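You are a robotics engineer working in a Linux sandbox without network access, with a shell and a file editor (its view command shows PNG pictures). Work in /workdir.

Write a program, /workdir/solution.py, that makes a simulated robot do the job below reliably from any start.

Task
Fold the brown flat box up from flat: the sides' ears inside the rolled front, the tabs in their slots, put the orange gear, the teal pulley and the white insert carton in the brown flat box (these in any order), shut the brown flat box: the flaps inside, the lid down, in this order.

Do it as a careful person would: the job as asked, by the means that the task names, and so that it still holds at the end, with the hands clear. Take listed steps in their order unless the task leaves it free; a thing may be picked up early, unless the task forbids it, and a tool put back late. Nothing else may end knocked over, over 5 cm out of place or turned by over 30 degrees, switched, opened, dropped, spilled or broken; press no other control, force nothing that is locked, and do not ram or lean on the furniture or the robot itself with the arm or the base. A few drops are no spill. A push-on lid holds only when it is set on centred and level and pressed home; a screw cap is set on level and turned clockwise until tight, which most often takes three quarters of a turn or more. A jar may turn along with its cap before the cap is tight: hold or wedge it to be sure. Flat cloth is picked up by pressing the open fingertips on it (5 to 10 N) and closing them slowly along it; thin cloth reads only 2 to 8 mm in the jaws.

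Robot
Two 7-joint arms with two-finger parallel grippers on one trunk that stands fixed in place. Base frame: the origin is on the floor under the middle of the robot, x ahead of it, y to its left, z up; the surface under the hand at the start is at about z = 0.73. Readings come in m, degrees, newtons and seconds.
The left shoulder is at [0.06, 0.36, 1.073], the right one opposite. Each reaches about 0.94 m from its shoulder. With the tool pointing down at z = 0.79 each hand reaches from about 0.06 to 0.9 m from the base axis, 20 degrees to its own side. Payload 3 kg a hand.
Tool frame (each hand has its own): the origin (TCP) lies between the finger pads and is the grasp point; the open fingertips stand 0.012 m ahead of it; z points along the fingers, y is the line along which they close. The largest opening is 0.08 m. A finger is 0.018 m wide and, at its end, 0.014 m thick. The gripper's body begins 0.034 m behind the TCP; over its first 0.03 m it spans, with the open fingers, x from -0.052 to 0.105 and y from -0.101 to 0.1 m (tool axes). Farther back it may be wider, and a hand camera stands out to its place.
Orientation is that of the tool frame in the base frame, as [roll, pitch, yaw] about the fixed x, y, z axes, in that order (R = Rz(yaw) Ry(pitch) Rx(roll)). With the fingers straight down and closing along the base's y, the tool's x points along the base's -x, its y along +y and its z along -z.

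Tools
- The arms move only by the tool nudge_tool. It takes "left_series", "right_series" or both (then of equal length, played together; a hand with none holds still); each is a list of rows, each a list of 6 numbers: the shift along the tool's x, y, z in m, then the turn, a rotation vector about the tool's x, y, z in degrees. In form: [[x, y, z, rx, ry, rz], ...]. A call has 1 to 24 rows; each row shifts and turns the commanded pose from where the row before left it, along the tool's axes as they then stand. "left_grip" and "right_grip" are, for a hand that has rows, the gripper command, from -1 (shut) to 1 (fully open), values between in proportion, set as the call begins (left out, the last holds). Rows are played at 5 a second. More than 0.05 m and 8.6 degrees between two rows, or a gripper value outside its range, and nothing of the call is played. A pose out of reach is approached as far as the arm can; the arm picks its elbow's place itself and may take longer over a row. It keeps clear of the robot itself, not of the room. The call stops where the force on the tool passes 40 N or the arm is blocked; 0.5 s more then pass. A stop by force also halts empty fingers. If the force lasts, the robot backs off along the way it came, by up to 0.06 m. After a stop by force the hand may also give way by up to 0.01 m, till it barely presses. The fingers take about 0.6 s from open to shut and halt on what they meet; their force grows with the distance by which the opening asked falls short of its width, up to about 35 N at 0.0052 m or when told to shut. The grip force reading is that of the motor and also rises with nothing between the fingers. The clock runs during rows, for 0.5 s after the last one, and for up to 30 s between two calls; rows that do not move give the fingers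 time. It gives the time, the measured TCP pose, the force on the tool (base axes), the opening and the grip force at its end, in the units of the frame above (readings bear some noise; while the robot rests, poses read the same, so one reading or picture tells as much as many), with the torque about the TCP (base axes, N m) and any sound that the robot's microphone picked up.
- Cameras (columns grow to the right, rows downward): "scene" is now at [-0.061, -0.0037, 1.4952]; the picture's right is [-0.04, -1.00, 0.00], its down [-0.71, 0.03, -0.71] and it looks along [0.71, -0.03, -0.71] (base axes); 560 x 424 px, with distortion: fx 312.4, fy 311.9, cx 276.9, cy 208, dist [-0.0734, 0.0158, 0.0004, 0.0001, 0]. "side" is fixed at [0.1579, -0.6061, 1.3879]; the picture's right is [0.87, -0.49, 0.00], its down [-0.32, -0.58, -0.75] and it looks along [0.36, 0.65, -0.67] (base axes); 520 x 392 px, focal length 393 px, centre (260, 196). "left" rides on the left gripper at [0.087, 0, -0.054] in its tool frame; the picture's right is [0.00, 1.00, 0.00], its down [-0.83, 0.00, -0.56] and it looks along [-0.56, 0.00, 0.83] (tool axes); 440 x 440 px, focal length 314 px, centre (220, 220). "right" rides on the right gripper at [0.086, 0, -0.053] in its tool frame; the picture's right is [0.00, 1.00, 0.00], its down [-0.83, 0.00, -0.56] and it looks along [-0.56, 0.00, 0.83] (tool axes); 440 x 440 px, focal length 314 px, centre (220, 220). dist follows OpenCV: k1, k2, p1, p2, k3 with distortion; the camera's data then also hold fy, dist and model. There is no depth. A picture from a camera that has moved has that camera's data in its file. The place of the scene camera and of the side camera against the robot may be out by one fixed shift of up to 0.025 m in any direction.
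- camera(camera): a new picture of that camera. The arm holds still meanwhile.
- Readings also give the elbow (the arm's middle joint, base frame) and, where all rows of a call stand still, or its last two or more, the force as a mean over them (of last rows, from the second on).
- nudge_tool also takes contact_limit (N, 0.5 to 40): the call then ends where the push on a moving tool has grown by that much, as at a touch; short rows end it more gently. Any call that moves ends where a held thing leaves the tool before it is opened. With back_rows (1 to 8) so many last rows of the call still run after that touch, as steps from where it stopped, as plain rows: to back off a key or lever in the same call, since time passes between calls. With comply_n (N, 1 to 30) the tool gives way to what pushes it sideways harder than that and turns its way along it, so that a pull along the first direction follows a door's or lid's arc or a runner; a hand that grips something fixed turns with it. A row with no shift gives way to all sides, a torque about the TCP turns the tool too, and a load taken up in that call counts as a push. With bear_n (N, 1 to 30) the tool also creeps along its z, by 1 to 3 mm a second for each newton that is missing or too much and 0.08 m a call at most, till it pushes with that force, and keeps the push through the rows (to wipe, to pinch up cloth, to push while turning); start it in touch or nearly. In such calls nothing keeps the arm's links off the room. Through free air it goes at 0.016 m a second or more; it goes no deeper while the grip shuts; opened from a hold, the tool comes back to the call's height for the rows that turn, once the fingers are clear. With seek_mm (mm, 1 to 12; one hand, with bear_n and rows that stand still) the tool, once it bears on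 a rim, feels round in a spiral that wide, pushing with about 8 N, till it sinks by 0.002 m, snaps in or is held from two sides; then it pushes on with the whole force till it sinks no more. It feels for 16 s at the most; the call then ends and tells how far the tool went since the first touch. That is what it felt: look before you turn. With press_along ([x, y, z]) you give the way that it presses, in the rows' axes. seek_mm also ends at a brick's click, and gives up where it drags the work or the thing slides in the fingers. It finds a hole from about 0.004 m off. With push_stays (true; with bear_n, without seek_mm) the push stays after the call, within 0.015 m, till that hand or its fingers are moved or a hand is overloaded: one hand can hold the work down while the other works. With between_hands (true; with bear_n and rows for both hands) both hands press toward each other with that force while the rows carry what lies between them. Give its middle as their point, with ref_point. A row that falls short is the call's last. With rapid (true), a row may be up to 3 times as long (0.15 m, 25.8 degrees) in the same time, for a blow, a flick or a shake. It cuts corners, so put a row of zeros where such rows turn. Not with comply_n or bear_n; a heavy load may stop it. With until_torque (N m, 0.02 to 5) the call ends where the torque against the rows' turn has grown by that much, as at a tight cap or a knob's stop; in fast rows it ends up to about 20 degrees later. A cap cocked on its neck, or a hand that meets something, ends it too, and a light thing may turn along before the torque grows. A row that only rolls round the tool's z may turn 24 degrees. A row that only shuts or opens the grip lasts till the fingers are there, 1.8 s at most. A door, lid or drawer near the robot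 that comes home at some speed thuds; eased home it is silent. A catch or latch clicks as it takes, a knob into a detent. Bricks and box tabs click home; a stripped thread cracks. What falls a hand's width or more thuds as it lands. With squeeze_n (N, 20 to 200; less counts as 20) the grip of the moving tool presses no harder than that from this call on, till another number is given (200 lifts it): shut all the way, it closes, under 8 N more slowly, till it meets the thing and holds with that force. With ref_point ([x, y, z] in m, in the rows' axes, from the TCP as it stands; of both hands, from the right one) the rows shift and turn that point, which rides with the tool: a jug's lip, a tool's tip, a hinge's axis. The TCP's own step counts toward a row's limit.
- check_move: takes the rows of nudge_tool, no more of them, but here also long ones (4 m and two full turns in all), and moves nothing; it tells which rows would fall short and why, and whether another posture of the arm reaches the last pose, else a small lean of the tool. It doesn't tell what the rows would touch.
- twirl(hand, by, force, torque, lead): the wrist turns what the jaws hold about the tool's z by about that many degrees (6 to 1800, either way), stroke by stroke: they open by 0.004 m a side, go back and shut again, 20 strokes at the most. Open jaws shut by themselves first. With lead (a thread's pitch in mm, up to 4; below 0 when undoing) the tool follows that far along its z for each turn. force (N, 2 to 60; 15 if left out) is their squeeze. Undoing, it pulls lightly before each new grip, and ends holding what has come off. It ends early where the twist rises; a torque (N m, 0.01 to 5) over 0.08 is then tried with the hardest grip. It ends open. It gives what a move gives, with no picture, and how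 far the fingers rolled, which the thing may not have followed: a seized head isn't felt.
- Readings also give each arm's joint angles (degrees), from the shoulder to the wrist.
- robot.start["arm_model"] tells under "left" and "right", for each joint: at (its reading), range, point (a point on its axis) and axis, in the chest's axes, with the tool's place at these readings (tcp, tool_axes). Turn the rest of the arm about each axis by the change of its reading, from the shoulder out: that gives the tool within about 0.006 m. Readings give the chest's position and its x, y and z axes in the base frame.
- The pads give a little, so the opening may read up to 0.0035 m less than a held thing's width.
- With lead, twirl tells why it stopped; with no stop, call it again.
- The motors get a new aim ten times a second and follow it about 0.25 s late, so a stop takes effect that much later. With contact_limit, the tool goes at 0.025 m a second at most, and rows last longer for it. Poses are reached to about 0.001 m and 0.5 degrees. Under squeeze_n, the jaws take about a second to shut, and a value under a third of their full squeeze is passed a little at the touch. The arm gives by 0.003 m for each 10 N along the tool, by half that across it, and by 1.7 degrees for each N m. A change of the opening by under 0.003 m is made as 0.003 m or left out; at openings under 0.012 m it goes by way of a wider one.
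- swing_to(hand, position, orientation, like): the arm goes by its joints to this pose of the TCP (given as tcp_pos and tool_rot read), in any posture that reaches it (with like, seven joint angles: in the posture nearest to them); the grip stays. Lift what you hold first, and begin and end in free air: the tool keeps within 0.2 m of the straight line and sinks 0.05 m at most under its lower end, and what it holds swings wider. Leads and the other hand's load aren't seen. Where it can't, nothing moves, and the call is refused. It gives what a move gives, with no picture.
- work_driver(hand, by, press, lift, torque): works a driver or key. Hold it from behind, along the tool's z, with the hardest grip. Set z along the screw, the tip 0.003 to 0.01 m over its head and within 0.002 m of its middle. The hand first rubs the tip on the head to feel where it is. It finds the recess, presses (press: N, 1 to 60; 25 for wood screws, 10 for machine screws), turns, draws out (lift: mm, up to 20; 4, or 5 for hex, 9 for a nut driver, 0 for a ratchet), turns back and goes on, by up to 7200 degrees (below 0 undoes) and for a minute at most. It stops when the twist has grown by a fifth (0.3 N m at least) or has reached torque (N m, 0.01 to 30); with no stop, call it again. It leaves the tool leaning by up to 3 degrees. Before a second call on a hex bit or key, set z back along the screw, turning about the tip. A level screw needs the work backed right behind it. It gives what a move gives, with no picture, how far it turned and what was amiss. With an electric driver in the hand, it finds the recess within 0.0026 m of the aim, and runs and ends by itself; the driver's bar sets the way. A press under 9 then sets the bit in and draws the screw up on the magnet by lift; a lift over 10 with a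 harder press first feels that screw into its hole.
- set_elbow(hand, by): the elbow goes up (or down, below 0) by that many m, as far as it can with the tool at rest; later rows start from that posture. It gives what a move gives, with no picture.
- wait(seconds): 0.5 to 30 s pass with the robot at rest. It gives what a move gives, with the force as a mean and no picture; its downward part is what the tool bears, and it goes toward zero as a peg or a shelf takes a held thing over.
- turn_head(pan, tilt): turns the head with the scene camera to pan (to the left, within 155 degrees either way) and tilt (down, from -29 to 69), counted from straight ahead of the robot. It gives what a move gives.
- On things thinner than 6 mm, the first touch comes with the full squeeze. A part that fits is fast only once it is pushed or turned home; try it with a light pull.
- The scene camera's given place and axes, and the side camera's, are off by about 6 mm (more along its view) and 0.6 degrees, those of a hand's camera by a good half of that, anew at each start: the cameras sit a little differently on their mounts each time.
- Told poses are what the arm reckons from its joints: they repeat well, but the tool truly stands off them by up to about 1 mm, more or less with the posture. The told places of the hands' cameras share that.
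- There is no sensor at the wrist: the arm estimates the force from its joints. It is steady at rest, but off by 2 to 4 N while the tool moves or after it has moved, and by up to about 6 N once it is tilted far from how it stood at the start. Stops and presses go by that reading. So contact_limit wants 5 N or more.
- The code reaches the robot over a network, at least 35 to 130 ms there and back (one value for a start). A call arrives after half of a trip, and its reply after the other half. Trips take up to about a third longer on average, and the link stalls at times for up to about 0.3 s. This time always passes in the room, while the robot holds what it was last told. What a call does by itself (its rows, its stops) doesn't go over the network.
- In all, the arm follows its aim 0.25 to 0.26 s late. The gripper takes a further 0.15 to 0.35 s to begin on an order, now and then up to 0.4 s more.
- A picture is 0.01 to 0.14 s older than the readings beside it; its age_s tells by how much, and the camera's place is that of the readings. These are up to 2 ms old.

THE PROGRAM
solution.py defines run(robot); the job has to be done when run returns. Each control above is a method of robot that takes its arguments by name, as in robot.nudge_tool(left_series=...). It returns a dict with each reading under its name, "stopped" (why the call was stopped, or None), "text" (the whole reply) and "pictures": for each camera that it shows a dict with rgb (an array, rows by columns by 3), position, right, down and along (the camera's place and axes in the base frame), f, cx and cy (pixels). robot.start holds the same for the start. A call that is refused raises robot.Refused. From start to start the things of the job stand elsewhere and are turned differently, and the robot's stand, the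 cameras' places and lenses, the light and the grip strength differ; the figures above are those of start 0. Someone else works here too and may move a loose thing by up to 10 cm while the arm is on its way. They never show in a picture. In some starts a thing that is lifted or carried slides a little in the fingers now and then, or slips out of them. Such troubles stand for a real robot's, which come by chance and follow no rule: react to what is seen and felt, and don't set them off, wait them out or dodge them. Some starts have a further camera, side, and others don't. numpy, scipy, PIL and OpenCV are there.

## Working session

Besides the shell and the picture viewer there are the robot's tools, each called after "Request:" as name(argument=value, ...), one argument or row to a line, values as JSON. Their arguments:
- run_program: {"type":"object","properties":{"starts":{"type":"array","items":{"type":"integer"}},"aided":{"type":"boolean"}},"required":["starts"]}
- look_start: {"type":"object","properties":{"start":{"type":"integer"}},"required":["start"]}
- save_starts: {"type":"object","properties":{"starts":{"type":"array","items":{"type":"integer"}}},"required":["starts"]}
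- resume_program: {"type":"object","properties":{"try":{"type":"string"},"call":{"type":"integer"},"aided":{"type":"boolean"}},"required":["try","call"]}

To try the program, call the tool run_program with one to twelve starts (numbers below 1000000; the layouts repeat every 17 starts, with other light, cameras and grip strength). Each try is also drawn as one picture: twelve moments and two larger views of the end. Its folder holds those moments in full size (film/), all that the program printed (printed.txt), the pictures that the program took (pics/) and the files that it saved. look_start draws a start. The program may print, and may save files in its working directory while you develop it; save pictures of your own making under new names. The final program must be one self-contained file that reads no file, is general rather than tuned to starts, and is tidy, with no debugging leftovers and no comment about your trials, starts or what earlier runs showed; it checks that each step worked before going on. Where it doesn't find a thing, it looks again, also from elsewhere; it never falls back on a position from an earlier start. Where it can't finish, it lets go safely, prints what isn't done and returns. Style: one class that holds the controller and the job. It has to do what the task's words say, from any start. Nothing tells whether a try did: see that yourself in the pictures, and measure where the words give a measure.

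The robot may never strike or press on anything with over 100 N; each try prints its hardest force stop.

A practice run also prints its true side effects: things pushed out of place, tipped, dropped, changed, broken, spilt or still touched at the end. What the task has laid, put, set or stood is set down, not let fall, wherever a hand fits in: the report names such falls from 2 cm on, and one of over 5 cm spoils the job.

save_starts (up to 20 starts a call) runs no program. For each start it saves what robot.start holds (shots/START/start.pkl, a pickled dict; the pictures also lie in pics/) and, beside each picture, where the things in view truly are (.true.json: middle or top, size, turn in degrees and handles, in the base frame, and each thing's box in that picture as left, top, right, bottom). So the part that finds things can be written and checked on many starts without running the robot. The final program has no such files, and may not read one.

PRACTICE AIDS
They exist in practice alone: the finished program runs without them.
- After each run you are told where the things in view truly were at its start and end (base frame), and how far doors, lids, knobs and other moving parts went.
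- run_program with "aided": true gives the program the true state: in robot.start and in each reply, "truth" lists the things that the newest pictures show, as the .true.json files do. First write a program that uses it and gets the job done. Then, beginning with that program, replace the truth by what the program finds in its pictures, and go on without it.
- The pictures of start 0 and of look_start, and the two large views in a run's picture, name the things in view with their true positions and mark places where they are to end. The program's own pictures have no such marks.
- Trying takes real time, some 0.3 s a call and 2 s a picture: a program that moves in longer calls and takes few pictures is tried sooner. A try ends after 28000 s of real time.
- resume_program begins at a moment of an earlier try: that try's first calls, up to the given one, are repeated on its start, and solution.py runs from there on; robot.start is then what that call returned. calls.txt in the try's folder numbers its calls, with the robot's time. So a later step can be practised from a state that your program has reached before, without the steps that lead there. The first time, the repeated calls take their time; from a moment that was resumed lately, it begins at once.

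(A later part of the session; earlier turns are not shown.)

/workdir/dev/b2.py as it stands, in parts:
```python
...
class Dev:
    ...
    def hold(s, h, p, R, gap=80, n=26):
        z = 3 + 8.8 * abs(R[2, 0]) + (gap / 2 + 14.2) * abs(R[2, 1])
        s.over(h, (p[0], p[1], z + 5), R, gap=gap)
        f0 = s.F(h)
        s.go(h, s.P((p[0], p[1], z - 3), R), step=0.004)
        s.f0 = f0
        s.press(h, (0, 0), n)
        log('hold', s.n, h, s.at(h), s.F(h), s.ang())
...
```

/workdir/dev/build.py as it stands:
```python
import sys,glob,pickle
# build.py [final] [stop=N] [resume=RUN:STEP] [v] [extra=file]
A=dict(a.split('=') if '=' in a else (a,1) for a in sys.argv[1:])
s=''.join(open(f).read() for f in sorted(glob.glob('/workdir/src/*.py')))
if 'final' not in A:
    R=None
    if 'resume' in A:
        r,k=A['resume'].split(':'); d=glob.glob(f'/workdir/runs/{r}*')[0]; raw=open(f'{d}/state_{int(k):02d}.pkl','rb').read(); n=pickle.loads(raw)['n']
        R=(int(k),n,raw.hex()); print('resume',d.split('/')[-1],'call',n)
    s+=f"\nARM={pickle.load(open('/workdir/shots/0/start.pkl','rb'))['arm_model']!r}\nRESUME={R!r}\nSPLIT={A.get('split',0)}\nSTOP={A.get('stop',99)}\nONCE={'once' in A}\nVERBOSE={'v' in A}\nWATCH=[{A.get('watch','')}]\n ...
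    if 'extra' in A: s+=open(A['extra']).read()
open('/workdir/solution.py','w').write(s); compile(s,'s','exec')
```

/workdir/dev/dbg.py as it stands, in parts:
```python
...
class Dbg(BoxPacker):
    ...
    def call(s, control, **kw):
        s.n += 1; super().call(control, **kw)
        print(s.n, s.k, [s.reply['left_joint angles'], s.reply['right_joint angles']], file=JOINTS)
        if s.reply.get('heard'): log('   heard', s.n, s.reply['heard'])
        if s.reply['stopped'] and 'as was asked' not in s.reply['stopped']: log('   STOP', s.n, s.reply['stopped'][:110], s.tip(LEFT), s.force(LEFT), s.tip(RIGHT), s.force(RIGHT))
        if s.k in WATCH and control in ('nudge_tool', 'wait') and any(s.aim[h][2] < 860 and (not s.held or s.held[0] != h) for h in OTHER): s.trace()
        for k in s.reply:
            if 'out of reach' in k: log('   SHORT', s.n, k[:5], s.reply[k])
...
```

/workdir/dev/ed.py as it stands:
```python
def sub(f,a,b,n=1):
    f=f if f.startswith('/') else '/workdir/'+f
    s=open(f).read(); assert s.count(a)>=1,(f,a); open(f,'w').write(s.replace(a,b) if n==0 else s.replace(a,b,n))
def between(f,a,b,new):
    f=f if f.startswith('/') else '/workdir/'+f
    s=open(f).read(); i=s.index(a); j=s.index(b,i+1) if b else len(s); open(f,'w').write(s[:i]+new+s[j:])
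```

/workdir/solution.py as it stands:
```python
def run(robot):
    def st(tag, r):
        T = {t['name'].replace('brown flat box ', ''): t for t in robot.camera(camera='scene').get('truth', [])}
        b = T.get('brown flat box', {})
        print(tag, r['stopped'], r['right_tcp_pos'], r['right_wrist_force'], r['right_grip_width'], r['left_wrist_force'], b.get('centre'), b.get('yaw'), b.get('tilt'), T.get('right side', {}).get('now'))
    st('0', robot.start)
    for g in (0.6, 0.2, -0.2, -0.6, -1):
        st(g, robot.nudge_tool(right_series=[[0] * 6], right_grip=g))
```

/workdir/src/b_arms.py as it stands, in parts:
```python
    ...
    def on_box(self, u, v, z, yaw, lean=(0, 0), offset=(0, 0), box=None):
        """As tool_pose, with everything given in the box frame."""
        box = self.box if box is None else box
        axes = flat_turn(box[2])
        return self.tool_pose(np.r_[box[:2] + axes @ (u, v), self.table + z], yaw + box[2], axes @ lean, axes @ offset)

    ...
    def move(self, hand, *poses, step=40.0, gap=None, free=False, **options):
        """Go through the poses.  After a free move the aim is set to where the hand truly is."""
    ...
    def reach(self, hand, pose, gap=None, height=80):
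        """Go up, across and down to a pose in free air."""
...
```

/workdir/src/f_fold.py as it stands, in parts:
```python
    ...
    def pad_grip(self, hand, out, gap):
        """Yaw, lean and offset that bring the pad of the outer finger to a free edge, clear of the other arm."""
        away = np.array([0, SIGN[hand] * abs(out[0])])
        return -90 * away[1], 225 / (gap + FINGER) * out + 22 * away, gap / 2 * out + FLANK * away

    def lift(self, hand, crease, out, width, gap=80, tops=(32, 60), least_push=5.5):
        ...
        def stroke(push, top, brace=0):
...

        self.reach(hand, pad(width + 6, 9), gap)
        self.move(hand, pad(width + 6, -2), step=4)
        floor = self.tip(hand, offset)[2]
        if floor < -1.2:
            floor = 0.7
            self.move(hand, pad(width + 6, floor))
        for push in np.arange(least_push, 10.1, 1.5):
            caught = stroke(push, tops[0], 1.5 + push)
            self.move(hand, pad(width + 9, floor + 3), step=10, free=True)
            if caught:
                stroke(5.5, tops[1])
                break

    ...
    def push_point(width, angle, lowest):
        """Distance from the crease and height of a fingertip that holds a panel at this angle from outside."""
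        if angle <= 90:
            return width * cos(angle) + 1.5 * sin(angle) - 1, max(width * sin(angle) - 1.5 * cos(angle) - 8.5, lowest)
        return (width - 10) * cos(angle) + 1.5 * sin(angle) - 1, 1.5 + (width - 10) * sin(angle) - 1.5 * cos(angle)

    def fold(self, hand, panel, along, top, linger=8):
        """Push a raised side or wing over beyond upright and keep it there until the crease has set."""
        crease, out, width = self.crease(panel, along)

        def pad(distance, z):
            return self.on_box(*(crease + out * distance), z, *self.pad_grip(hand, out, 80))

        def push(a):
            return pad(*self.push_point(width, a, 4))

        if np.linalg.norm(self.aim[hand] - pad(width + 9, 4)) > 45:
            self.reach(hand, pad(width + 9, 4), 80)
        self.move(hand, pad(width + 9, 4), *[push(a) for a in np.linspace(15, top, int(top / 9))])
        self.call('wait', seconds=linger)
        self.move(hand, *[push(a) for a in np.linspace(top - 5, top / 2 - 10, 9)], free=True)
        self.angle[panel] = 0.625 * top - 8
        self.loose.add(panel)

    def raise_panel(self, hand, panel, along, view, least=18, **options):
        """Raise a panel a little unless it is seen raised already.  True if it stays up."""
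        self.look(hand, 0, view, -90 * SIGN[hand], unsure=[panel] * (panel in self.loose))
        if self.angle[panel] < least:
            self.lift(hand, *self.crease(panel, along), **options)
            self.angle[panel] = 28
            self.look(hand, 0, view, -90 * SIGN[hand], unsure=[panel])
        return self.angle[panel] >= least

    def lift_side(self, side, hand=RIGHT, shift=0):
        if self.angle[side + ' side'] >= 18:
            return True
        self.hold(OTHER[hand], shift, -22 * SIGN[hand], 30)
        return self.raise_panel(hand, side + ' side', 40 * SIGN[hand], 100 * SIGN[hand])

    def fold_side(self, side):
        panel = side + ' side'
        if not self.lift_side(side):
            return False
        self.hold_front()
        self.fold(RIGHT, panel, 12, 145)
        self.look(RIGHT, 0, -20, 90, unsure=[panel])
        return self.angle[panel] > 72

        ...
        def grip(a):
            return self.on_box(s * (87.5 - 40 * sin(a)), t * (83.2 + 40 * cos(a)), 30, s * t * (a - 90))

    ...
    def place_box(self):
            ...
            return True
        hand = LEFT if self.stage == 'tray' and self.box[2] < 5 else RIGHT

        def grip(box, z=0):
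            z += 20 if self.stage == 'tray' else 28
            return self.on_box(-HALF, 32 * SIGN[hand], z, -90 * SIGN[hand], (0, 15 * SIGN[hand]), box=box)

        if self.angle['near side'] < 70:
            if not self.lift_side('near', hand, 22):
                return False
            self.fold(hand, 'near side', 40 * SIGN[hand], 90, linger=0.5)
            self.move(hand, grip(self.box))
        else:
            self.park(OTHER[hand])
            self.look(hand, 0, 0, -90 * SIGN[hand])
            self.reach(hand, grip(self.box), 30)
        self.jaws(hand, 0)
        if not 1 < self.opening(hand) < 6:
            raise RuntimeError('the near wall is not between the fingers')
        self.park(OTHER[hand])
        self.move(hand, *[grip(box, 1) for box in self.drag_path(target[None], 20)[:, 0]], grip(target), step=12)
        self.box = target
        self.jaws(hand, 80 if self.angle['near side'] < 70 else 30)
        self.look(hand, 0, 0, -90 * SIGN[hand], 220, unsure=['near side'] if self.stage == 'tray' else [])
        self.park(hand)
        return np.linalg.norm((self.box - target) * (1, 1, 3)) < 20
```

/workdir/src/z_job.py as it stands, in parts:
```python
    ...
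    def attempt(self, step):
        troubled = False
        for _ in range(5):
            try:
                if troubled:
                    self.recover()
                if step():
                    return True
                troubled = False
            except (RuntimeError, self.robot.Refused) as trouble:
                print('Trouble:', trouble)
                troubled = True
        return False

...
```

Request:
resume_program(
  try="077_start201",
  call=76,
  aided=true,
)

```text
start 201: the program ran to its end; ended at 152 s after 11 calls; force stops 1, the hardest at 47 N; side effects: parts box is still touched; parts box right side is still touched; picture: runs/081_start201/film.png
truly, at the start (base frame, m): brown flat box middle [0.632, -0.194, 0.731], turned -142.0 degrees; orange gear middle [0.524, 0.032, 0.741], turned 58.0 degrees; brown flat box inside top [0.633, -0.196, 0.733], turned -142.0 degrees; teal pulley middle [0.618, 0.049, 0.74], turned 85.0 degrees; white insert carton middle [0.694, 0.065, 0.74], turned -51.0 degrees; brown flat box right side middle [0.543, -0.263, 0.731], turned to 0.0 degrees (shut 90.0, open 0.0); brown flat box right front ear middle [0.474, -0.174, 0.731], turned to -0.0 degrees (shut 90.0, open 0.0); brown flat box right back ear middle [0.612, -0.351, 0.731], turned to 0.0 degrees (shut 90.0, open 0.0); brown flat box front wall middle [0.563, -0.106, 0.731], turned to -0.0 degrees (shut 90.0, open 0.0); brown flat box left front ear middle [0.651, -0.037, 0.731], turned to -0.0 degrees (shut 90.0, open 0.0); brown flat box wall top middle [0.545, -0.083, 0.731], turned to -0.0 degrees (shut 90.0, open 0.0); brown flat box inner wall middle [0.527, -0.06, 0.731], turned to -0.0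 degrees (shut 90.0, open 0.0); brown flat box back wall middle [0.701, -0.283, 0.731], turned to -0.0 degrees (shut 90.0, open 0.0); brown flat box right lid wing middle [0.688, -0.432, 0.731], turned to 0.0 degrees (shut 90.0, open 0.0); brown flat box left side middle [0.72, -0.125, 0.731], turned to 0.0 degrees (shut 90.0, open 0.0); brown flat box lid middle [0.766, -0.367, 0.731], turned to 0.0 degrees (shut 90.0, open 0.0)
truly, at the end (base frame, m): brown flat box middle [0.649, -0.181, 0.731], turned -141.0 degrees; orange gear middle [0.524, 0.032, 0.741], turned 58.0 degrees; brown flat box inside top [0.65, -0.182, 0.733], turned -141.0 degrees; teal pulley middle [0.618, 0.049, 0.74], turned 85.0 degrees; white insert carton middle [0.694, 0.065, 0.74], turned -51.0 degrees; brown flat box right side middle [0.572, -0.243, 0.754], turned to 61.7 degrees (shut 90.0, open 0.0); brown flat box right back ear middle [0.643, -0.33, 0.754], turned to 0.0 degrees (shut 90.0, open 0.0); brown flat box front wall middle [0.578, -0.094, 0.732], turned to 0.0 degrees (shut 90.0, open 0.0); brown flat box wall top middle [0.559, -0.072, 0.732], turned to 0.0 degrees (shut 90.0, open 0.0); brown flat box left side middle [0.736, -0.11, 0.732], turned to 0.0 degrees (shut 90.0, open 0.0); brown flat box right front ear middle [0.501, -0.156, 0.754], turned to -0.0 degrees (shut 90.0, open 0.0); brown flat box back wall middle [0.72, -0.268, 0.731], turned to 0.0 degrees (shut 90.0, open 0.0); brown flat box left front ear middle [0.664, -0.023, 0.732], turned to 0.0 degrees (shut 90.0, open 0.0); brown flat box inner wall middle [0.541, -0.05, 0.732], turned to 0.0 degrees (shut 90.0, open 0.0); brown flat box left back ear middle [0.806, -0.197, 0.732], turned to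 0.1 degrees (shut 90.0, open 0.0); brown flat box right lid wing middle [0.711, -0.418, 0.732], turned to 0.0 degrees (shut 90.0, open 0.0)
truly, parts that move: brown flat box right side turns from 90 (shut) to 0 (open) degrees: 0 at the start, 0 to 89.6 on the way, 61.7 at the end; brown flat box right front ear turns from 90 (shut) to 0 (open) degrees: -0 at the start, -0 to -0 on the way, -0 at the end; brown flat box right back ear turns from 90 (shut) to 0 (open) degrees: 0 at the start, 0 to 0 on the way, 0 at the end; brown flat box front wall turns from 90 (shut) to 0 (open) degrees: -0 at the start, -0 to 0.2 on the way, 0 at the end; brown flat box left front ear turns from 90 (shut) to 0 (open) degrees: -0 at the start, -0 to -0 on the way, 0 at the end; brown flat box wall top turns from 90 (shut) to 0 (open) degrees: -0 at the start, -0 to -0 on the way, 0 at the end; brown flat box inner wall turns from 90 (shut) to 0 (open) degrees: -0 at the start, -0 to -0 on the way, 0 at the end; brown flat box back wall turns from 90 (shut) to 0 (open) degrees: -0 at the start, -0 to -0 on the way, 0 at the end
0 None [0.5875, -0.2743, 0.7622] [0.8, 0.3, -1.0] 0.0797 [3.5, 5.4, 26.9] [0.633, -0.193, 0.731] -141.0 0 45.8
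0.6 None [0.5865, -0.2753, 0.7647] [-4.9, -2.2, 4.7] 0.0648 [4.2, 2.8, 26.2] [0.633, -0.193, 0.731] -141.0 0 49.2
0.2 None [0.586, -0.2766, 0.7686] [-9.8, -8.5, 18.4] 0.0497 [4.6, 4.8, 25.5] [0.634, -0.192, 0.731] -141.0 0 55.8
-0.2 stopped in row 1 (right hand): the force on the tool passed its limit at 47 N (the readings are from after the stop); the commanded pose is now the measured one [0.5863, -0.2773, 0.767] [-0.1, -0.7, -0.9] 0.0467 [-0.2, 1.9, 3.0] [0.644, -0.185, 0.731] -141.0 0 45.9
-0.6 None [0.586, -0.2777, 0.7688] [-0.7, -1.8, 0.1] 0.0165 [-0.4, 1.6, 3.7] [0.649, -0.18, 0.731] -140.0 0 51.0
-1 None [0.5884, -0.2748, 0.7742] [3.4, 4.1, 11.7] 0.01 [0.7, -0.3, 2.4] [0.649, -0.181, 0.731] -141.0 0 61.7
```

```bash
cd /workdir && for d in runs/075_start11* runs/070_start1*; do [ -f $d/log.txt ] && { echo -n "$(basename $d) "; sed -n '/^2 the/,/^3 the/p' $d/log.txt | grep -E "plan|look" | sed -n '1p;$p' | cut -c1-75 | tr '\n' ' '; echo; }; done
```

```text
075_start113    plan [605.2 -71.    6.3] -> [620. -95.   0.] edge 450    look 75 r 0.34 0.97 [631.9 -96.6  -0.5] err [0.9 0.4 0.5] ns 50/51 
075_start114    plan [ 658.3 -179.    36.8] -> [ 610. -150.    0.] edge 500    plan [ 621.9 -150.9   -0.3] -> None edge 500 
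075_start115    plan [ 539.3 -154.8    1.4] -> [ 570. -190.    0.] edge 402    look 73 l 0.38 1.0 [ 583.3 -190.7   -1.5] err [ 1.3  0.3 -0.5] ns 49/51 
075_start116    plan [ 631.7 -194.3   38.4] -> [ 570. -205.    0.] edge 400    look 77 r 0.33 0.98 [ 582.2 -204.    -0.2] err [0.2 1.  0.8] ns 52/52 
075_start117    plan [656.4  -2.8 -20.9] -> [650. -65.   0.] edge 496    look 76 l 1.0 [659.3 -66.6  -1.7] err [ 0.3  0.4 -0.7] ns 50/51 
075_start118    plan [ 603.6 -142.8   -7.3] -> None edge 402    plan [ 603.6 -142.8   -7.3] -> None edge 402 
070_start104    plan [660.4 -71.9  12.1] -> [650. -70.   0.] edge 448    plan [662.6 -69.9  -0.4] -> None edge 448 
070_start105    plan [608.4 -79.4 -37.2] -> [ 610. -100.    0.] edge 446    look 69 l 1.0 [ 619.5 -101.1   -1.5] err [-0.5 -1.1 -0.5] ns 50/51 
070_start107    plan [ 599.2 -140.8   23.6] -> [ 615. -130.    0.] edge 450    look 71 r 0.31 0.99 [ 626.2 -131.4   -1.1] err [-0.8  0.6 -0.1] ns 50/51 
070_start108    plan [ 647.2 -182.4    3.1] -> [ 605. -150.    0.] edge 448    look 69 l 0.99 [ 614.  -150.1   -1.1] err [-0.  -0.1 -0.1] ns 50/51 
070_start109    plan [ 591.8 -191.7   10.2] -> [ 555. -210.    0.] edge 400    look 73 r 0.33 0.98 [ 567.9 -209.4    0.2] err [2.9 0.6 1.2] ns 51/51 
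070_start111    plan [687.3 -47.8 -12.5] -> [650. -70.   0.] edge 450    look 82 l 0.36 0.99 [666.  -67.6  -1.8] err [-1.   1.4  0.2] ns 51/51 
```

```bash
cd /workdir && python3 - <<'E'
exec(open('/workdir/dev/ed.py').read())
f='src/f_fold.py'
s=open(f).read()
a=s.index("    def fold(self, hand, panel"); b=s.index("    def raise_panel(")
s=s[:a]+'''    def pushing(self, hand, panel, along, angles):
        """Poses in which the pad of the outer finger holds a side or wing at these angles (0: just clear of it)."""
        crease, out, width = self.crease(panel, along)
        places = [self.push_point(width, angle, 4) if angle else (width + 9, 4) for angle in angles]
        return [self.on_box(*(crease + out * distance), z, *self.pad_grip(hand, out, 80)) for distance, z in places]

    def push_up(self, hand, panel, along, top):
        path = self.pushing(hand, panel, along, [0, *np.linspace(15, top, int(top / 9))])
        if np.linalg.norm(self.aim[hand] - path[0]) > 45:
            self.reach(hand, path[0], 80)
        self.move(hand, *path)
        self.angle[panel] = 0.625 * top - 8
        self.loose.add(panel)

    def fold(self, hand, panel, along, top):
        """Push a raised side or wing over beyond upright and keep it there until the crease has set."""
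        self.push_up(hand, panel, along, top)
        self.call('wait', seconds=8)
        self.move(hand, *self.pushing(hand, panel, along, np.linspace(top - 5, top / 2 - 10, 9)), free=True)

'''+s[b:]
a=s.index("    def lift_side("); b=s.index("    def fold_side(")
s=s[:a]+'''    def raise_side(self, side, hand, shift=0, **options):
        self.hold(OTHER[hand], shift, -22 * SIGN[hand], 30)
        return self.raise_panel(hand, side + ' side', 40 * SIGN[hand], 100 * SIGN[hand], **options)

    def lift_side(self, side):
        return self.angle[side + ' side'] >= 18 or self.raise_side(side, RIGHT)

'''+s[b:]
open(f,'w').write(s)
sub(f,"stroke(push, tops[0], 1.5 + push)","stroke(push, tops[0], max(1.5 + push, 7))")
sub(f,"stroke(5.5, tops[1])","stroke(min(push, 5.5), tops[1])")
sub(f,"""            if not self.lift_side('near', hand, 22):
                return False
            self.fold(hand, 'near side', 40 * SIGN[hand], 90, linger=0.5)
            self.move(hand, grip(self.box))
""","""            if not self.raise_side('near', hand, 22, least_push=4):
                return False
            self.push_up(hand, 'near side', 40 * SIGN[hand], 90)
            for pose, gap in zip(np.linspace(self.aim[hand], grip(self.box), 4)[1:], (54, 28, 8)):
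                self.move(hand, pose, gap=gap)
""")
sub(f,"(1, 1, 3)) < 20","(1, 1, 3)) < 30")
sub('src/z_job.py',"for _ in range(5):","for _ in range(6):")
E
grep -n "lift_side\|linger" src/*.py; python3 dev/build.py watch=2 && awk 'length>120{print FILENAME": "FNR": "length}' src/*.py
```

```text
src/f_fold.py:91:    def lift_side(self, side):
src/f_fold.py:96:        if not self.lift_side(side):
src/z_job.py:25:            yield f'the {side} side raised', partial(self.lift_side, side)
```

Request:
run_program(
  starts=[201,222,207,206,208,216],
  aided=true,
)

```text
start 201: the program ran to its end; ended at 930 s after 540 calls; force stops 0; side effects: none; picture: runs/082_start201/film.png
truly, at the start (base frame, m): brown flat box middle [0.632, -0.194, 0.731], turned -142.0 degrees; orange gear middle [0.524, 0.032, 0.741], turned 58.0 degrees; brown flat box inside top [0.633, -0.196, 0.733], turned -142.0 degrees; teal pulley middle [0.618, 0.049, 0.74], turned 85.0 degrees; white insert carton middle [0.694, 0.065, 0.74], turned -51.0 degrees; brown flat box right side middle [0.543, -0.263, 0.731], turned to 0.0 degrees (shut 90.0, open 0.0); brown flat box right front ear middle [0.474, -0.174, 0.731], turned to -0.0 degrees (shut 90.0, open 0.0); brown flat box right back ear middle [0.612, -0.351, 0.731], turned to 0.0 degrees (shut 90.0, open 0.0); brown flat box front wall middle [0.563, -0.106, 0.731], turned to -0.0 degrees (shut 90.0, open 0.0); brown flat box left front ear middle [0.651, -0.037, 0.731], turned to -0.0 degrees (shut 90.0, open 0.0); brown flat box wall top middle [0.545, -0.083, 0.731], turned to -0.0 degrees (shut 90.0, open 0.0); brown flat box inner wall middle [0.527, -0.06, 0.731], turned to -0.0 degrees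 (shut 90.0, open 0.0); brown flat box back wall middle [0.701, -0.283, 0.731], turned to -0.0 degrees (shut 90.0, open 0.0); brown flat box right lid wing middle [0.688, -0.432, 0.731], turned to 0.0 degrees (shut 90.0, open 0.0); brown flat box left side middle [0.72, -0.125, 0.731], turned to 0.0 degrees (shut 90.0, open 0.0); brown flat box lid middle [0.766, -0.367, 0.731], turned to 0.0 degrees (shut 90.0, open 0.0)
truly, at the end (base frame, m): brown flat box middle [0.529, -0.122, 0.731], turned -179.0 degrees; orange gear middle [0.495, -0.151, 0.744], turned 119.0 degrees; brown flat box inside top [0.529, -0.124, 0.733], turned -179.0 degrees; teal pulley middle [0.563, -0.152, 0.743], turned 125.0 degrees; white insert carton middle [0.53, -0.095, 0.743], turned -89.0 degrees; brown flat box lid middle [0.529, -0.129, 0.781], turned to 93.1 degrees (shut 90.0, open 0.0); brown flat box right lid wing middle [0.448, -0.128, 0.762], turned to 91.7 degrees (shut 90.0, open 0.0); brown flat box right side middle [0.442, -0.124, 0.757], turned to 89.4 degrees (shut 90.0, open 0.0); brown flat box wall top middle [0.528, -0.039, 0.783], turned to 79.3 degrees (shut 90.0, open 0.0); brown flat box right back ear middle [0.472, -0.207, 0.757], turned to 89.4 degrees (shut 90.0, open 0.0); brown flat box back wall middle [0.531, -0.21, 0.757], turned to 87.6 degrees (shut 90.0, open 0.0); brown flat box right front ear middle [0.47, -0.04, 0.757], turned to 89.6 degrees (shut 90.0, open 0.0); brown flat box lid flap middle [0.528, -0.047, 0.759], turned to 86.7 degrees (shut 90.0, open 0.0); brown flat box inner wall middle [0.528, -0.043, 0.759], turned to 99.7 degrees (shut 90.0, open 0.0); brown flat box front wall middle [0.528, -0.035, 0.757], turned to 89.5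 degrees (shut 90.0, open 0.0); brown flat box left lid wing middle [0.611, -0.125, 0.762], turned to 91.7 degrees (shut 90.0, open 0.0)
truly, parts that move: brown flat box right side turns from 90 (shut) to 0 (open) degrees: 0 at the start, 0 to 140.7 on the way, 89.4 at the end; brown flat box right front ear turns from 90 (shut) to 0 (open) degrees: -0 at the start, -9.6 to 145.9 on the way, 89.6 at the end; brown flat box right back ear turns from 90 (shut) to 0 (open) degrees: 0 at the start, -9.8 to 145.4 on the way, 89.4 at the end; brown flat box front wall turns from 90 (shut) to 0 (open) degrees: -0 at the start, -0 to 92.1 on the way, 89.5 at the end; brown flat box left front ear turns from 90 (shut) to 0 (open) degrees: -0 at the start, -8.1 to 146.2 on the way, 89.6 at the end; brown flat box wall top turns from 90 (shut) to 0 (open) degrees: -0 at the start, -0.1 to 80.5 on the way, 79.3 at the end; brown flat box inner wall turns from 90 (shut) to 0 (open) degrees: -0 at the start, -0 to 122.6 on the way, 99.7 at the end; brown flat box back wall turns from 90 (shut) to 0 (open) degrees: -0 at the start, -1.3 to 90.5 on the way, 87.6 at the end

start 222: the program ran to its end; ended at 915 s after 520 calls; force stops 0; side effects: none; picture: runs/082_start222/film.png
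truly, at the start (base frame, m): brown flat box middle [0.62, -0.157, 0.731], turned -145.0 degrees; orange gear middle [0.499, 0.086, 0.741], turned 84.0 degrees; brown flat box inside top [0.621, -0.159, 0.733], turned -145.0 degrees; teal pulley middle [0.591, 0.116, 0.74], turned 136.0 degrees; white insert carton middle [0.673, 0.108, 0.74], turned -111.0 degrees; brown flat box right side middle [0.528, -0.222, 0.731], turned to 0.0 degrees (shut 90.0, open 0.0); brown flat box right back ear middle [0.592, -0.313, 0.731], turned to 0.0 degrees (shut 90.0, open 0.0); brown flat box back wall middle [0.684, -0.249, 0.731], turned to -0.0 degrees (shut 90.0, open 0.0); brown flat box right front ear middle [0.464, -0.129, 0.731], turned to -0.0 degrees (shut 90.0, open 0.0); brown flat box front wall middle [0.556, -0.065, 0.731], turned to -0.0 degrees (shut 90.0, open 0.0); brown flat box left side middle [0.712, -0.093, 0.731], turned to 0.0 degrees (shut 90.0, open 0.0); brown flat box left back ear middle [0.776, -0.185, 0.731], turned to 0.0 degrees (shut 90.0, open 0.0); brown flat box wall top middle [0.539, -0.042, 0.731], turned to -0.0 degrees (shut 90.0, open 0.0); brown flat box right lid wing middle [0.664, -0.398, 0.731], turned to 0.0 degrees (shut 90.0, open 0.0); brown flat box lid middle [0.746, -0.337, 0.731], turned to 0.0 degrees (shut 90.0, open 0.0); brown flat box inner wall middle [0.523, -0.018, 0.731], turned to -0.0 degrees (shut 90.0, open 0.0)
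truly, at the end (base frame, m): brown flat box middle [0.57, -0.074, 0.731], turned 179.0 degrees; orange gear middle [0.538, -0.102, 0.744], turned 113.0 degrees; brown flat box inside top [0.57, -0.075, 0.733], turned 179.0 degrees; teal pulley middle [0.605, -0.103, 0.743], turned 166.0 degrees; white insert carton middle [0.572, -0.046, 0.743], turned -91.0 degrees; brown flat box lid middle [0.57, -0.081, 0.782], turned to 93.1 degrees (shut 90.0, open 0.0); brown flat box right lid wing middle [0.489, -0.077, 0.762], turned to 92.3 degrees (shut 90.0, open 0.0); brown flat box right side middle [0.484, -0.073, 0.757], turned to 89.6 degrees (shut 90.0, open 0.0); brown flat box wall top middle [0.571, 0.01, 0.783], turned to 80.0 degrees (shut 90.0, open 0.0); brown flat box right back ear middle [0.511, -0.156, 0.757], turned to 89.4 degrees (shut 90.0, open 0.0); brown flat box back wall middle [0.569, -0.161, 0.757], turned to 87.6 degrees (shut 90.0, open 0.0); brown flat box right front ear middle [0.514, 0.01, 0.757], turned to 89.6 degrees (shut 90.0, open 0.0); brown flat box lid flap middle [0.571, 0.002, 0.76], turned to 86.7 degrees (shut 90.0, open 0.0); brown flat box inner wall middle [0.571, 0.006, 0.759], turned to 99.0 degrees (shut 90.0, open 0.0); brown flat box front wall middle [0.571, 0.013, 0.757], turned to 89.5 degrees (shut 90.0, open 0.0); brown flat box left lid wing middle [0.652, -0.079, 0.762], turned to 91.6 degrees (shut 90.0, open 0.0)
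truly, parts that move: brown flat box right side turns from 90 (shut) to 0 (open) degrees: 0 at the start, 0 to 140.2 on the way, 89.6 at the end; brown flat box right back ear turns from 90 (shut) to 0 (open) degrees: 0 at the start, -8.7 to 145.7 on the way, 89.4 at the end; brown flat box back wall turns from 90 (shut) to 0 (open) degrees: -0 at the start, -1.2 to 90.5 on the way, 87.6 at the end; brown flat box right front ear turns from 90 (shut) to 0 (open) degrees: -0 at the start, -8.5 to 145.6 on the way, 89.6 at the end; brown flat box front wall turns from 90 (shut) to 0 (open) degrees: -0 at the start, -0.9 to 91.9 on the way, 89.5 at the end; brown flat box left side turns from 90 (shut) to 0 (open) degrees: 0 at the start, 0 to 139 on the way, 89.4 at the end; brown flat box left back ear turns from 90 (shut) to 0 (open) degrees: 0 at the start, -6.7 to 145.9 on the way, 89.7 at the end; brown flat box wall top turns from 90 (shut) to 0 (open) degrees: -0 at the start, -1.6 to 80.9 on the way, 80 at the end

start 207: the program ran to its end; ended at 935 s after 529 calls; force stops 0; side effects: none; picture: runs/082_start207/film.png
truly, at the start (base frame, m): brown flat box middle [0.608, -0.079, 0.731], turned 143.0 degrees; orange gear middle [0.515, 0.188, 0.741], turned -88.0 degrees; brown flat box inside top [0.607, -0.08, 0.733], turned 143.0 degrees; teal pulley middle [0.63, 0.188, 0.74], turned 60.0 degrees; white insert carton middle [0.724, 0.17, 0.74], turned -111.0 degrees; brown flat box left back ear middle [0.63, -0.236, 0.731], turned to 0.0 degrees (shut 90.0, open 0.0); brown flat box left lid wing middle [0.556, -0.318, 0.731], turned to 0.0 degrees (shut 90.0, open 0.0); brown flat box back wall middle [0.541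, -0.169, 0.731], turned to -0.0 degrees (shut 90.0, open 0.0); brown flat box lid middle [0.476, -0.254, 0.731], turned to -0.0 degrees (shut 90.0, open 0.0); brown flat box left side middle [0.698, -0.146, 0.731], turned to -0.0 degrees (shut 90.0, open 0.0); brown flat box right back ear middle [0.452, -0.101, 0.731], turned to 0.0 degrees (shut 90.0, open 0.0); brown flat box lid flap middle [0.415, -0.336, 0.731], turned to 0.0 degrees (shut 90.0, open 0.0); brown flat box right lid wing middle [0.393, -0.196, 0.731], turned to 0.0 degrees (shut 90.0, open 0.0); brown flat box right front ear middle [0.586, 0.078, 0.731], turned to -0.0 degrees (shut 90.0, open 0.0); brown flat box right side middle [0.519, -0.012, 0.731], turned to 0.0 degrees (shut 90.0, open 0.0); brown flat box left front ear middle [0.765, -0.057, 0.731], turned to -0.0 degrees (shut 90.0, open 0.0)
truly, at the end (base frame, m): brown flat box middle [0.616, -0.036, 0.731], turned 180.0 degrees; orange gear middle [0.584, -0.064, 0.744], turned -58.0 degrees; brown flat box inside top [0.616, -0.037, 0.733], turned 180.0 degrees; teal pulley middle [0.649, -0.064, 0.743], turned 104.0 degrees; white insert carton middle [0.618, -0.008, 0.743], turned -180.0 degrees; brown flat box lid middle [0.616, -0.043, 0.781], turned to 93.4 degrees (shut 90.0, open 0.0); brown flat box right lid wing middle [0.535, -0.04, 0.761], turned to 92.5 degrees (shut 90.0, open 0.0); brown flat box right side middle [0.53, -0.036, 0.757], turned to 89.6 degrees (shut 90.0, open 0.0); brown flat box wall top middle [0.616, 0.048, 0.783], turned to 80.2 degrees (shut 90.0, open 0.0); brown flat box right back ear middle [0.558, -0.119, 0.757], turned to 89.4 degrees (shut 90.0, open 0.0); brown flat box back wall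 middle [0.616, -0.123, 0.757], turned to 87.6 degrees (shut 90.0, open 0.0); brown flat box right front ear middle [0.559, 0.048, 0.757], turned to 89.6 degrees (shut 90.0, open 0.0); brown flat box lid flap middle [0.616, 0.04, 0.759], turned to 86.4 degrees (shut 90.0, open 0.0); brown flat box inner wall middle [0.616, 0.044, 0.759], turned to 98.8 degrees (shut 90.0, open 0.0); brown flat box front wall middle [0.616, 0.051, 0.757], turned to 89.5 degrees (shut 90.0, open 0.0); brown flat box left back ear middle [0.674, -0.119, 0.757], turned to 89.7 degrees (shut 90.0, open 0.0)
truly, parts that move: brown flat box left back ear turns from 90 (shut) to 0 (open) degrees: 0 at the start, -6.8 to 146.4 on the way, 89.7 at the end; brown flat box left lid wing turns from 90 (shut) to 0 (open) degrees: 0 at the start, 0 to 155.1 on the way, 91.4 at the end; brown flat box back wall turns from 90 (shut) to 0 (open) degrees: -0 at the start, -0.9 to 90.5 on the way, 87.6 at the end; brown flat box lid turns from 90 (shut) to 0 (open) degrees: -0 at the start, -0.6 to 93.4 on the way, 93.4 at the end; brown flat box left side turns from 90 (shut) to 0 (open) degrees: -0 at the start, -0 to 139.1 on the way, 89.4 at the end; brown flat box right back ear turns from 90 (shut) to 0 (open) degrees: 0 at the start, -8.9 to 146.1 on the way, 89.4 at the end; brown flat box lid flap turns from 90 (shut) to 0 (open) degrees: 0 at the start, 0 to 112.9 on the way, 86.4 at the end; brown flat box right lid wing turns from 90 (shut) to 0 (open) degrees: 0 at the start, 0 to 156.6 on the way, 92.5 at the end

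start 206: the program ran to its end; ended at 936 s after 553 calls; force stops 0; side effects: none; picture: runs/082_start206/film.png
truly, at the start (base frame, m): brown flat box middle [0.66, -0.072, 0.731], turned -168.0 degrees; orange gear middle [0.536, 0.185, 0.741], turned 68.0 degrees; brown flat box inside top [0.661, -0.074, 0.733], turned -168.0 degrees; teal pulley middle [0.641, 0.248, 0.74], turned 120.0 degrees; white insert carton middle [0.786, 0.248, 0.74], turned -97.0 degrees; brown flat box back wall middle [0.683, -0.182, 0.731], turned to -0.0 degrees (shut 90.0, open 0.0); brown flat box right back ear middle [0.574, -0.204, 0.731], turned to 0.0 degrees (shut 90.0, open 0.0); brown flat box lid middle [0.705, -0.286, 0.731], turned to 0.0 degrees (shut 90.0, open 0.0); brown flat box right lid wing middle [0.606, -0.311, 0.731], turned to 0.0 degrees (shut 90.0, open 0.0); brown flat box right side middle [0.551, -0.095, 0.731], turned to 0.0 degrees (shut 90.0, open 0.0); brown flat box left back ear middle [0.793, -0.158, 0.731], turned to 0.0 degrees (shut 90.0, open 0.0); brown flat box left lid wing middle [0.806, -0.269, 0.731], turned to 0.0 degrees (shut 90.0, open 0.0); brown flat box lid flap middle [0.726, -0.387, 0.731], turned to 0.0 degrees (shut 90.0, open 0.0); brown flat box left side middle [0.77, -0.049, 0.731], turned to 0.0 degrees (shut 90.0, open 0.0); brown flat box inner wall middle [0.626, 0.094, 0.731], turned to -0.0 degrees (shut 90.0, open 0.0); brown flat box front wall middle [0.637, 0.038, 0.731], turned to -0.0 degrees (shut 90.0, open 0.0)
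truly, at the end (base frame, m): brown flat box middle [0.625, -0.021, 0.731], turned 179.0 degrees; orange gear middle [0.592, -0.05, 0.744], turned 97.0 degrees; brown flat box inside top [0.625, -0.023, 0.733], turned 179.0 degrees; teal pulley middle [0.659, -0.051, 0.743], turned 178.0 degrees; white insert carton middle [0.624, 0.007, 0.743], turned -90.0 degrees; brown flat box lid middle [0.624, -0.028, 0.781], turned to 93.6 degrees (shut 90.0, open 0.0); brown flat box right lid wing middle [0.543, -0.025, 0.761], turned to 90.7 degrees (shut 90.0, open 0.0); brown flat box right side middle [0.538, -0.02, 0.757], turned to 89.5 degrees (shut 90.0, open 0.0); brown flat box wall top middle [0.625, 0.062, 0.783], turned to 79.6 degrees (shut 90.0, open 0.0); brown flat box right back ear middle [0.566, -0.104, 0.757], turned to 89.4 degrees (shut 90.0, open 0.0); brown flat box back wall middle [0.624, -0.109, 0.757], turned to 87.6 degrees (shut 90.0, open 0.0); brown flat box right front ear middle [0.568, 0.063, 0.757], turned to 89.6 degrees (shut 90.0, open 0.0); brown flat box lid flap middle [0.625, 0.054, 0.758], turned to 86.1 degrees (shut 90.0, open 0.0); brown flat box inner wall middle [0.625, 0.059, 0.759], turned to 99.4 degrees (shut 90.0, open 0.0); brown flat box front wall middle [0.625, 0.066, 0.757], turned to 89.5 degrees (shut 90.0, open 0.0); brown flat box left back ear middle [0.682, -0.105, 0.757], turned to 89.7 degrees (shut 90.0, open 0.0)
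truly, parts that move: brown flat box back wall turns from 90 (shut) to 0 (open) degrees: -0 at the start, -1.2 to 90.5 on the way, 87.6 at the end; brown flat box right back ear turns from 90 (shut) to 0 (open) degrees: 0 at the start, -7.6 to 145 on the way, 89.4 at the end; brown flat box lid turns from 90 (shut) to 0 (open) degrees: 0 at the start, -0.6 to 93.6 on the way, 93.6 at the end; brown flat box right lid wing turns from 90 (shut) to 0 (open) degrees: 0 at the start, 0 to 153.6 on the way, 90.7 at the end; brown flat box right side turns from 90 (shut) to 0 (open) degrees: 0 at the start, 0 to 139.7 on the way, 89.5 at the end; brown flat box left back ear turns from 90 (shut) to 0 (open) degrees: 0 at the start, -6.8 to 146 on the way, 89.7 at the end; brown flat box left lid wing turns from 90 (shut) to 0 (open) degrees: 0 at the start, 0 to 154.3 on the way, 90.9 at the end; brown flat box lid flap turns from 90 (shut) to 0 (open) degrees: 0 at the start, 0 to 110.7 on the way, 86.1 at the end

start 208: the program ran to its end; ended at 915 s after 545 calls; force stops 1, the hardest at 40 N; side effects: none; picture: runs/082_start208/film.png
truly, at the start (base frame, m): brown flat box middle [0.642, -0.148, 0.731], turned 143.0 degrees; orange gear middle [0.51, 0.114, 0.741], turned 45.0 degrees; brown flat box inside top [0.641, -0.15, 0.733], turned 143.0 degrees; teal pulley middle [0.62, 0.102, 0.74], turned -52.0 degrees; white insert carton middle [0.747, 0.083, 0.74], turned -101.0 degrees; brown flat box right back ear middle [0.486, -0.171, 0.731], turned to 0.0 degrees (shut 90.0, open 0.0); brown flat box back wall middle [0.575, -0.238, 0.731], turned to -0.0 degrees (shut 90.0, open 0.0); brown flat box right lid wing middle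 [0.428, -0.266, 0.731], turned to 0.0 degrees (shut 90.0, open 0.0); brown flat box lid middle [0.511, -0.324, 0.731], turned to 0.0 degrees (shut 90.0, open 0.0); brown flat box right side middle [0.552, -0.081, 0.731], turned to 0.0 degrees (shut 90.0, open 0.0); brown flat box left back ear middle [0.665, -0.305, 0.731], turned to 0.0 degrees (shut 90.0, open 0.0); brown flat box left lid wing middle [0.591, -0.388, 0.731], turned to 0.0 degrees (shut 90.0, open 0.0); brown flat box left side middle [0.732, -0.215, 0.731], turned to 0.0 degrees (shut 90.0, open 0.0); brown flat box lid flap middle [0.45, -0.406, 0.731], turned to 0.0 degrees (shut 90.0, open 0.0); brown flat box right front ear middle [0.619, 0.009, 0.731], turned to -0.0 degrees (shut 90.0, open 0.0); brown flat box front wall middle [0.709, -0.058, 0.731], turned to -0.0 degrees (shut 90.0, open 0.0)
truly, at the end (base frame, m): brown flat box middle [0.57, -0.075, 0.731], turned 179.0 degrees; orange gear middle [0.538, -0.104, 0.744], turned 75.0 degrees; brown flat box inside top [0.57, -0.077, 0.733], turned 179.0 degrees; teal pulley middle [0.606, -0.105, 0.743], turned -23.0 degrees; white insert carton middle [0.573, -0.047, 0.743], turned -91.0 degrees; brown flat box lid middle [0.57, -0.082, 0.783], turned to 92.1 degrees (shut 90.0, open 0.0); brown flat box right lid wing middle [0.489, -0.077, 0.763], turned to 91.6 degrees (shut 90.0, open 0.0); brown flat box right side middle [0.484, -0.074, 0.757], turned to 89.6 degrees (shut 90.0, open 0.0); brown flat box wall top middle [0.571, 0.009, 0.783], turned to 79.5 degrees (shut 90.0, open 0.0); brown flat box right back ear middle [0.511, -0.158, 0.757], turned to 89.4 degrees (shut 90.0, open 0.0); brown flat box back wall middle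 [0.569, -0.163, 0.757], turned to 87.5 degrees (shut 90.0, open 0.0); brown flat box lid flap middle [0.571, 0.0, 0.762], turned to 87.6 degrees (shut 90.0, open 0.0); brown flat box right front ear middle [0.514, 0.009, 0.757], turned to 89.6 degrees (shut 90.0, open 0.0); brown flat box inner wall middle [0.571, 0.005, 0.759], turned to 99.6 degrees (shut 90.0, open 0.0); brown flat box front wall middle [0.571, 0.012, 0.757], turned to 89.5 degrees (shut 90.0, open 0.0); brown flat box left lid wing middle [0.652, -0.08, 0.763], turned to 91.9 degrees (shut 90.0, open 0.0)
truly, parts that move: brown flat box right back ear turns from 90 (shut) to 0 (open) degrees: 0 at the start, -7.1 to 145.3 on the way, 89.4 at the end; brown flat box back wall turns from 90 (shut) to 0 (open) degrees: -0 at the start, -1.2 to 90.5 on the way, 87.5 at the end; brown flat box right lid wing turns from 90 (shut) to 0 (open) degrees: 0 at the start, 0 to 155.1 on the way, 91.6 at the end; brown flat box lid turns from 90 (shut) to 0 (open) degrees: 0 at the start, 0 to 92.1 on the way, 92.1 at the end; brown flat box right side turns from 90 (shut) to 0 (open) degrees: 0 at the start, 0 to 139.5 on the way, 89.6 at the end; brown flat box left back ear turns from 90 (shut) to 0 (open) degrees: 0 at the start, -8 to 146.1 on the way, 89.7 at the end; brown flat box left lid wing turns from 90 (shut) to 0 (open) degrees: 0 at the start, 0 to 156 on the way, 91.9 at the end; brown flat box left side turns from 90 (shut) to 0 (open) degrees: 0 at the start, 0 to 139.9 on the way, 89.2 at the end
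Trouble: stopped in row 2 (right hand): the force on the tool passed its limit at 40 N (the readings are from after the stop); the commanded pose is now the measured one

start 216: the program ran to its end; ended at 933 s after 559 calls; force stops 0; side effects: none; picture: runs/082_start216/film.png
truly, at the start (base frame, m): brown flat box middle [0.658, -0.178, 0.731], turned -144.0 degrees; orange gear middle [0.564, 0.092, 0.741], turned 111.0 degrees; brown flat box inside top [0.659, -0.18, 0.733], turned -144.0 degrees; teal pulley middle [0.764, 0.111, 0.74], turned 66.0 degrees; white insert carton middle [0.812, 0.031, 0.74], turned -79.0 degrees; brown flat box right side middle [0.568, -0.245, 0.731], turned to 0.0 degrees (shut 90.0, open 0.0); brown flat box right front ear middle [0.502, -0.154, 0.731], turned to -0.0 degrees (shut 90.0, open 0.0); brown flat box right back ear middle [0.634, -0.335, 0.731], turned to 0.0 degrees (shut 90.0, open 0.0); brown flat box front wall middle [0.592, -0.088, 0.731], turned to -0.0 degrees (shut 90.0, open 0.0); brown flat box left front ear middle [0.682, -0.021, 0.731], turned to -0.0 degrees (shut 90.0, open 0.0); brown flat box wall top middle [0.575, -0.065, 0.731], turned to -0.0 degrees (shut 90.0, open 0.0); brown flat box inner wall middle [0.558, -0.042, 0.731], turned to -0.0 degrees (shut 90.0, open 0.0); brown flat box back wall middle [0.725, -0.269, 0.731], turned to -0.0 degrees (shut 90.0, open 0.0); brown flat box right lid wing middle [0.708, -0.418, 0.731], turned to 0.0 degrees (shut 90.0, open 0.0)
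truly, at the end (base frame, m): brown flat box middle [0.664, 0.025, 0.731], turned 180.0 degrees; orange gear middle [0.633, -0.003, 0.744], turned 161.0 degrees; brown flat box inside top [0.664, 0.023, 0.733], turned 180.0 degrees; teal pulley middle [0.699, -0.004, 0.743], turned 86.0 degrees; white insert carton middle [0.666, 0.053, 0.743], turned -91.0 degrees; brown flat box lid middle [0.664, 0.018, 0.781], turned to 93.3 degrees (shut 90.0, open 0.0); brown flat box right lid wing middle [0.583, 0.021, 0.761], turned to 92.5 degrees (shut 90.0, open 0.0); brown flat box right side middle [0.577, 0.025, 0.757], turned to 89.9 degrees (shut 90.0, open 0.0); brown flat box wall top middle [0.664, 0.109, 0.783], turned to 79.9 degrees (shut 90.0, open 0.0); brown flat box right back ear middle [0.606, -0.058, 0.757], turned to 89.5 degrees (shut 90.0, open 0.0); brown flat box back wall middle [0.664, -0.063, 0.757], turned to 87.6 degrees (shut 90.0, open 0.0); brown flat box right front ear middle [0.607, 0.108, 0.757], turned to 89.6 degrees (shut 90.0, open 0.0); brown flat box lid flap middle [0.664, 0.1, 0.759], turned to 86.5 degrees (shut 90.0, open 0.0); brown flat box inner wall middle [0.664, 0.105, 0.759], turned to 99.2 degrees (shut 90.0, open 0.0); brown flat box front wall middle [0.664, 0.112, 0.757], turned to 89.5 degrees (shut 90.0, open 0.0); brown flat box left back ear middle [0.722, -0.058, 0.757], turned to 89.7 degrees (shut 90.0, open 0.0)
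truly, parts that move: brown flat box right side turns from 90 (shut) to 0 (open) degrees: 0 at the start, 0 to 140.9 on the way, 89.9 at the end; brown flat box right front ear turns from 90 (shut) to 0 (open) degrees: -0 at the start, -9.8 to 145.2 on the way, 89.6 at the end; brown flat box right back ear turns from 90 (shut) to 0 (open) degrees: 0 at the start, -10.1 to 145.1 on the way, 89.5 at the end; brown flat box front wall turns from 90 (shut) to 0 (open) degrees: -0 at the start, -0.1 to 92 on the way, 89.5 at the end; brown flat box left front ear turns from 90 (shut) to 0 (open) degrees: -0 at the start, -6.7 to 145.9 on the way, 89.6 at the end; brown flat box wall top turns from 90 (shut) to 0 (open) degrees: -0 at the start, -0.1 to 81.1 on the way, 79.9 at the end; brown flat box inner wall turns from 90 (shut) to 0 (open) degrees: -0 at the start, -0 to 122.6 on the way, 99.2 at the end; brown flat box back wall turns from 90 (shut) to 0 (open) degrees: -0 at the start, -1.2 to 90.5 on the way, 87.6 at the end
```

```bash
cd /workdir; cp -r src bak/src_082; python3 dev/build.py final; for d in runs/082_*; do echo "== $d"; grep -E "FAILED|TROUBLE|STOP|SHORT|GIVE|shut " $d/log.txt | cut -c1-220; grep -E "^ +lift" $d/log.txt | awk '{printf "%s ", $2}'; echo; done; grep -B8 -A2 STOP runs/082_start208/log.txt | cut -c1-160; python3 dev/clr.py 082 15
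```

```text
== runs/082_start201
   STOP 288 stopped in row 3 (left hand): the held thing left the tool; the commanded pose is now the measured one [ 0.3 82.3 18.2] [-1.1 -1.6 -0.2] [   0.9 -185.1    5.4] [1.1 0.8 3.3]
   shut 93.1
28 14 13 26 15 13 
== runs/082_start206
   STOP 289 stopped in row 2 (left hand): the held thing left the tool; the commanded pose is now the measured one [ 0.7 72.2 31.5] [-0.9 -1.8  1.1] [  -0.3 -185.3    4.8] [-2.8 -0.2  3.9]
   STOP 291 stopped in row 2 (left hand): the held thing left the tool; the commanded pose is now the measured one [ 0.4 72.9 30.1] [-0.7 -2.5  3. ] [  -0.2 -185.1    4.8] [-2.7  0.3  4. ]
   STOP 296 stopped in row 3 (left hand): the held thing left the tool; the commanded pose is now the measured one [ 1.6 83.3 19.8] [-1.9 -3.   3.3] [   0.8 -184.8    5. ] [-1.9  0.1  4.6]
   STOP 359 stopped in row 7 (left hand): the held thing left the tool; the commanded pose is now the measured one [ 22.1 129.8  71.1] [-2.4 -2.4  0.7] [-154.  -469.5  248.3] [-0.6  0.2 -0.2]
   shut 93.6
38 13 15 16 14 14 
== runs/082_start207
   STOP 342 stopped in row 4 (left hand): the held thing left the tool; the commanded pose is now the measured one [ 32.5 -27.2  31.2] [-0.9 -1.3  0.2] [-145.2 -454.4  247. ] [1.  1.6 0.5]
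   shut 93.4
26 13 14 13 15 14 
== runs/082_start208
   STOP 228 stopped in row 2 (right hand): the force on the tool passed its limit at 40 N (the readings are from after the [  1.7 150.6 160.1] [-0.7  0.5 -3.4] [ -0.6 -90.9   3.3] [-1.  -0.6 -1.1]
   TROUBLE 228 stopped in row 2 (right hand): the force on the tool passed its limit at 40 N (t
   shut 92.1
28 14 14 15 14 15 
== runs/082_start216
   shut 93.3
28 14 14 14 15 14 
== runs/082_start222
   shut 93.1
28 13 14 14 14 14 
6 the near side folded up call 162 t 230
   look 171 r 0.97 [ 571.6 -170.4   -2.8] err [-1.4  0.6 -0.8] ns 82/82
7 the far back ear folded in call 171 t 251
8 the near back ear folded in call 180 t 273
9 the far front ear folded in call 189 t 296
   look 198 l 0.97 [ 572.4 -170.9   -3.4] err [ 0.4  1.1 -0.4] 
10 the near front ear folded in call 207 t 332
11 the front raised call 216 t 356
   STOP 228 stopped in row 2 (right hand): the force on the tool passed its limit at 40 N (the readings are from after the [  1.7 150.6 160.1] [-0.7  0.5 -3.4] 
   TROUBLE 228 stopped in row 2 (right hand): the force on the tool passed its limit at 40 N (t
   plan [ 571.3 -170.7   -3.4] -> None edge 400
082_start201 11:6 hand-hand@263 20:12 hand-hand@447 21:2 hand-hand@485
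082_start206 11:7 hand-hand@267 21:1 hand-hand@496
082_start207 11:5 hand-hand@253 20:14 hand-hand@433 21:2 hand-hand@471
082_start208 11:7 hand-hand@267 21:3 hand-hand@490
082_start216 11:6 hand-hand@260 20:13 hand-hand@461 21:2 hand-hand@500
082_start222 11:6 hand-hand@259 20:13 hand-hand@425 21:3 hand-hand@464
```

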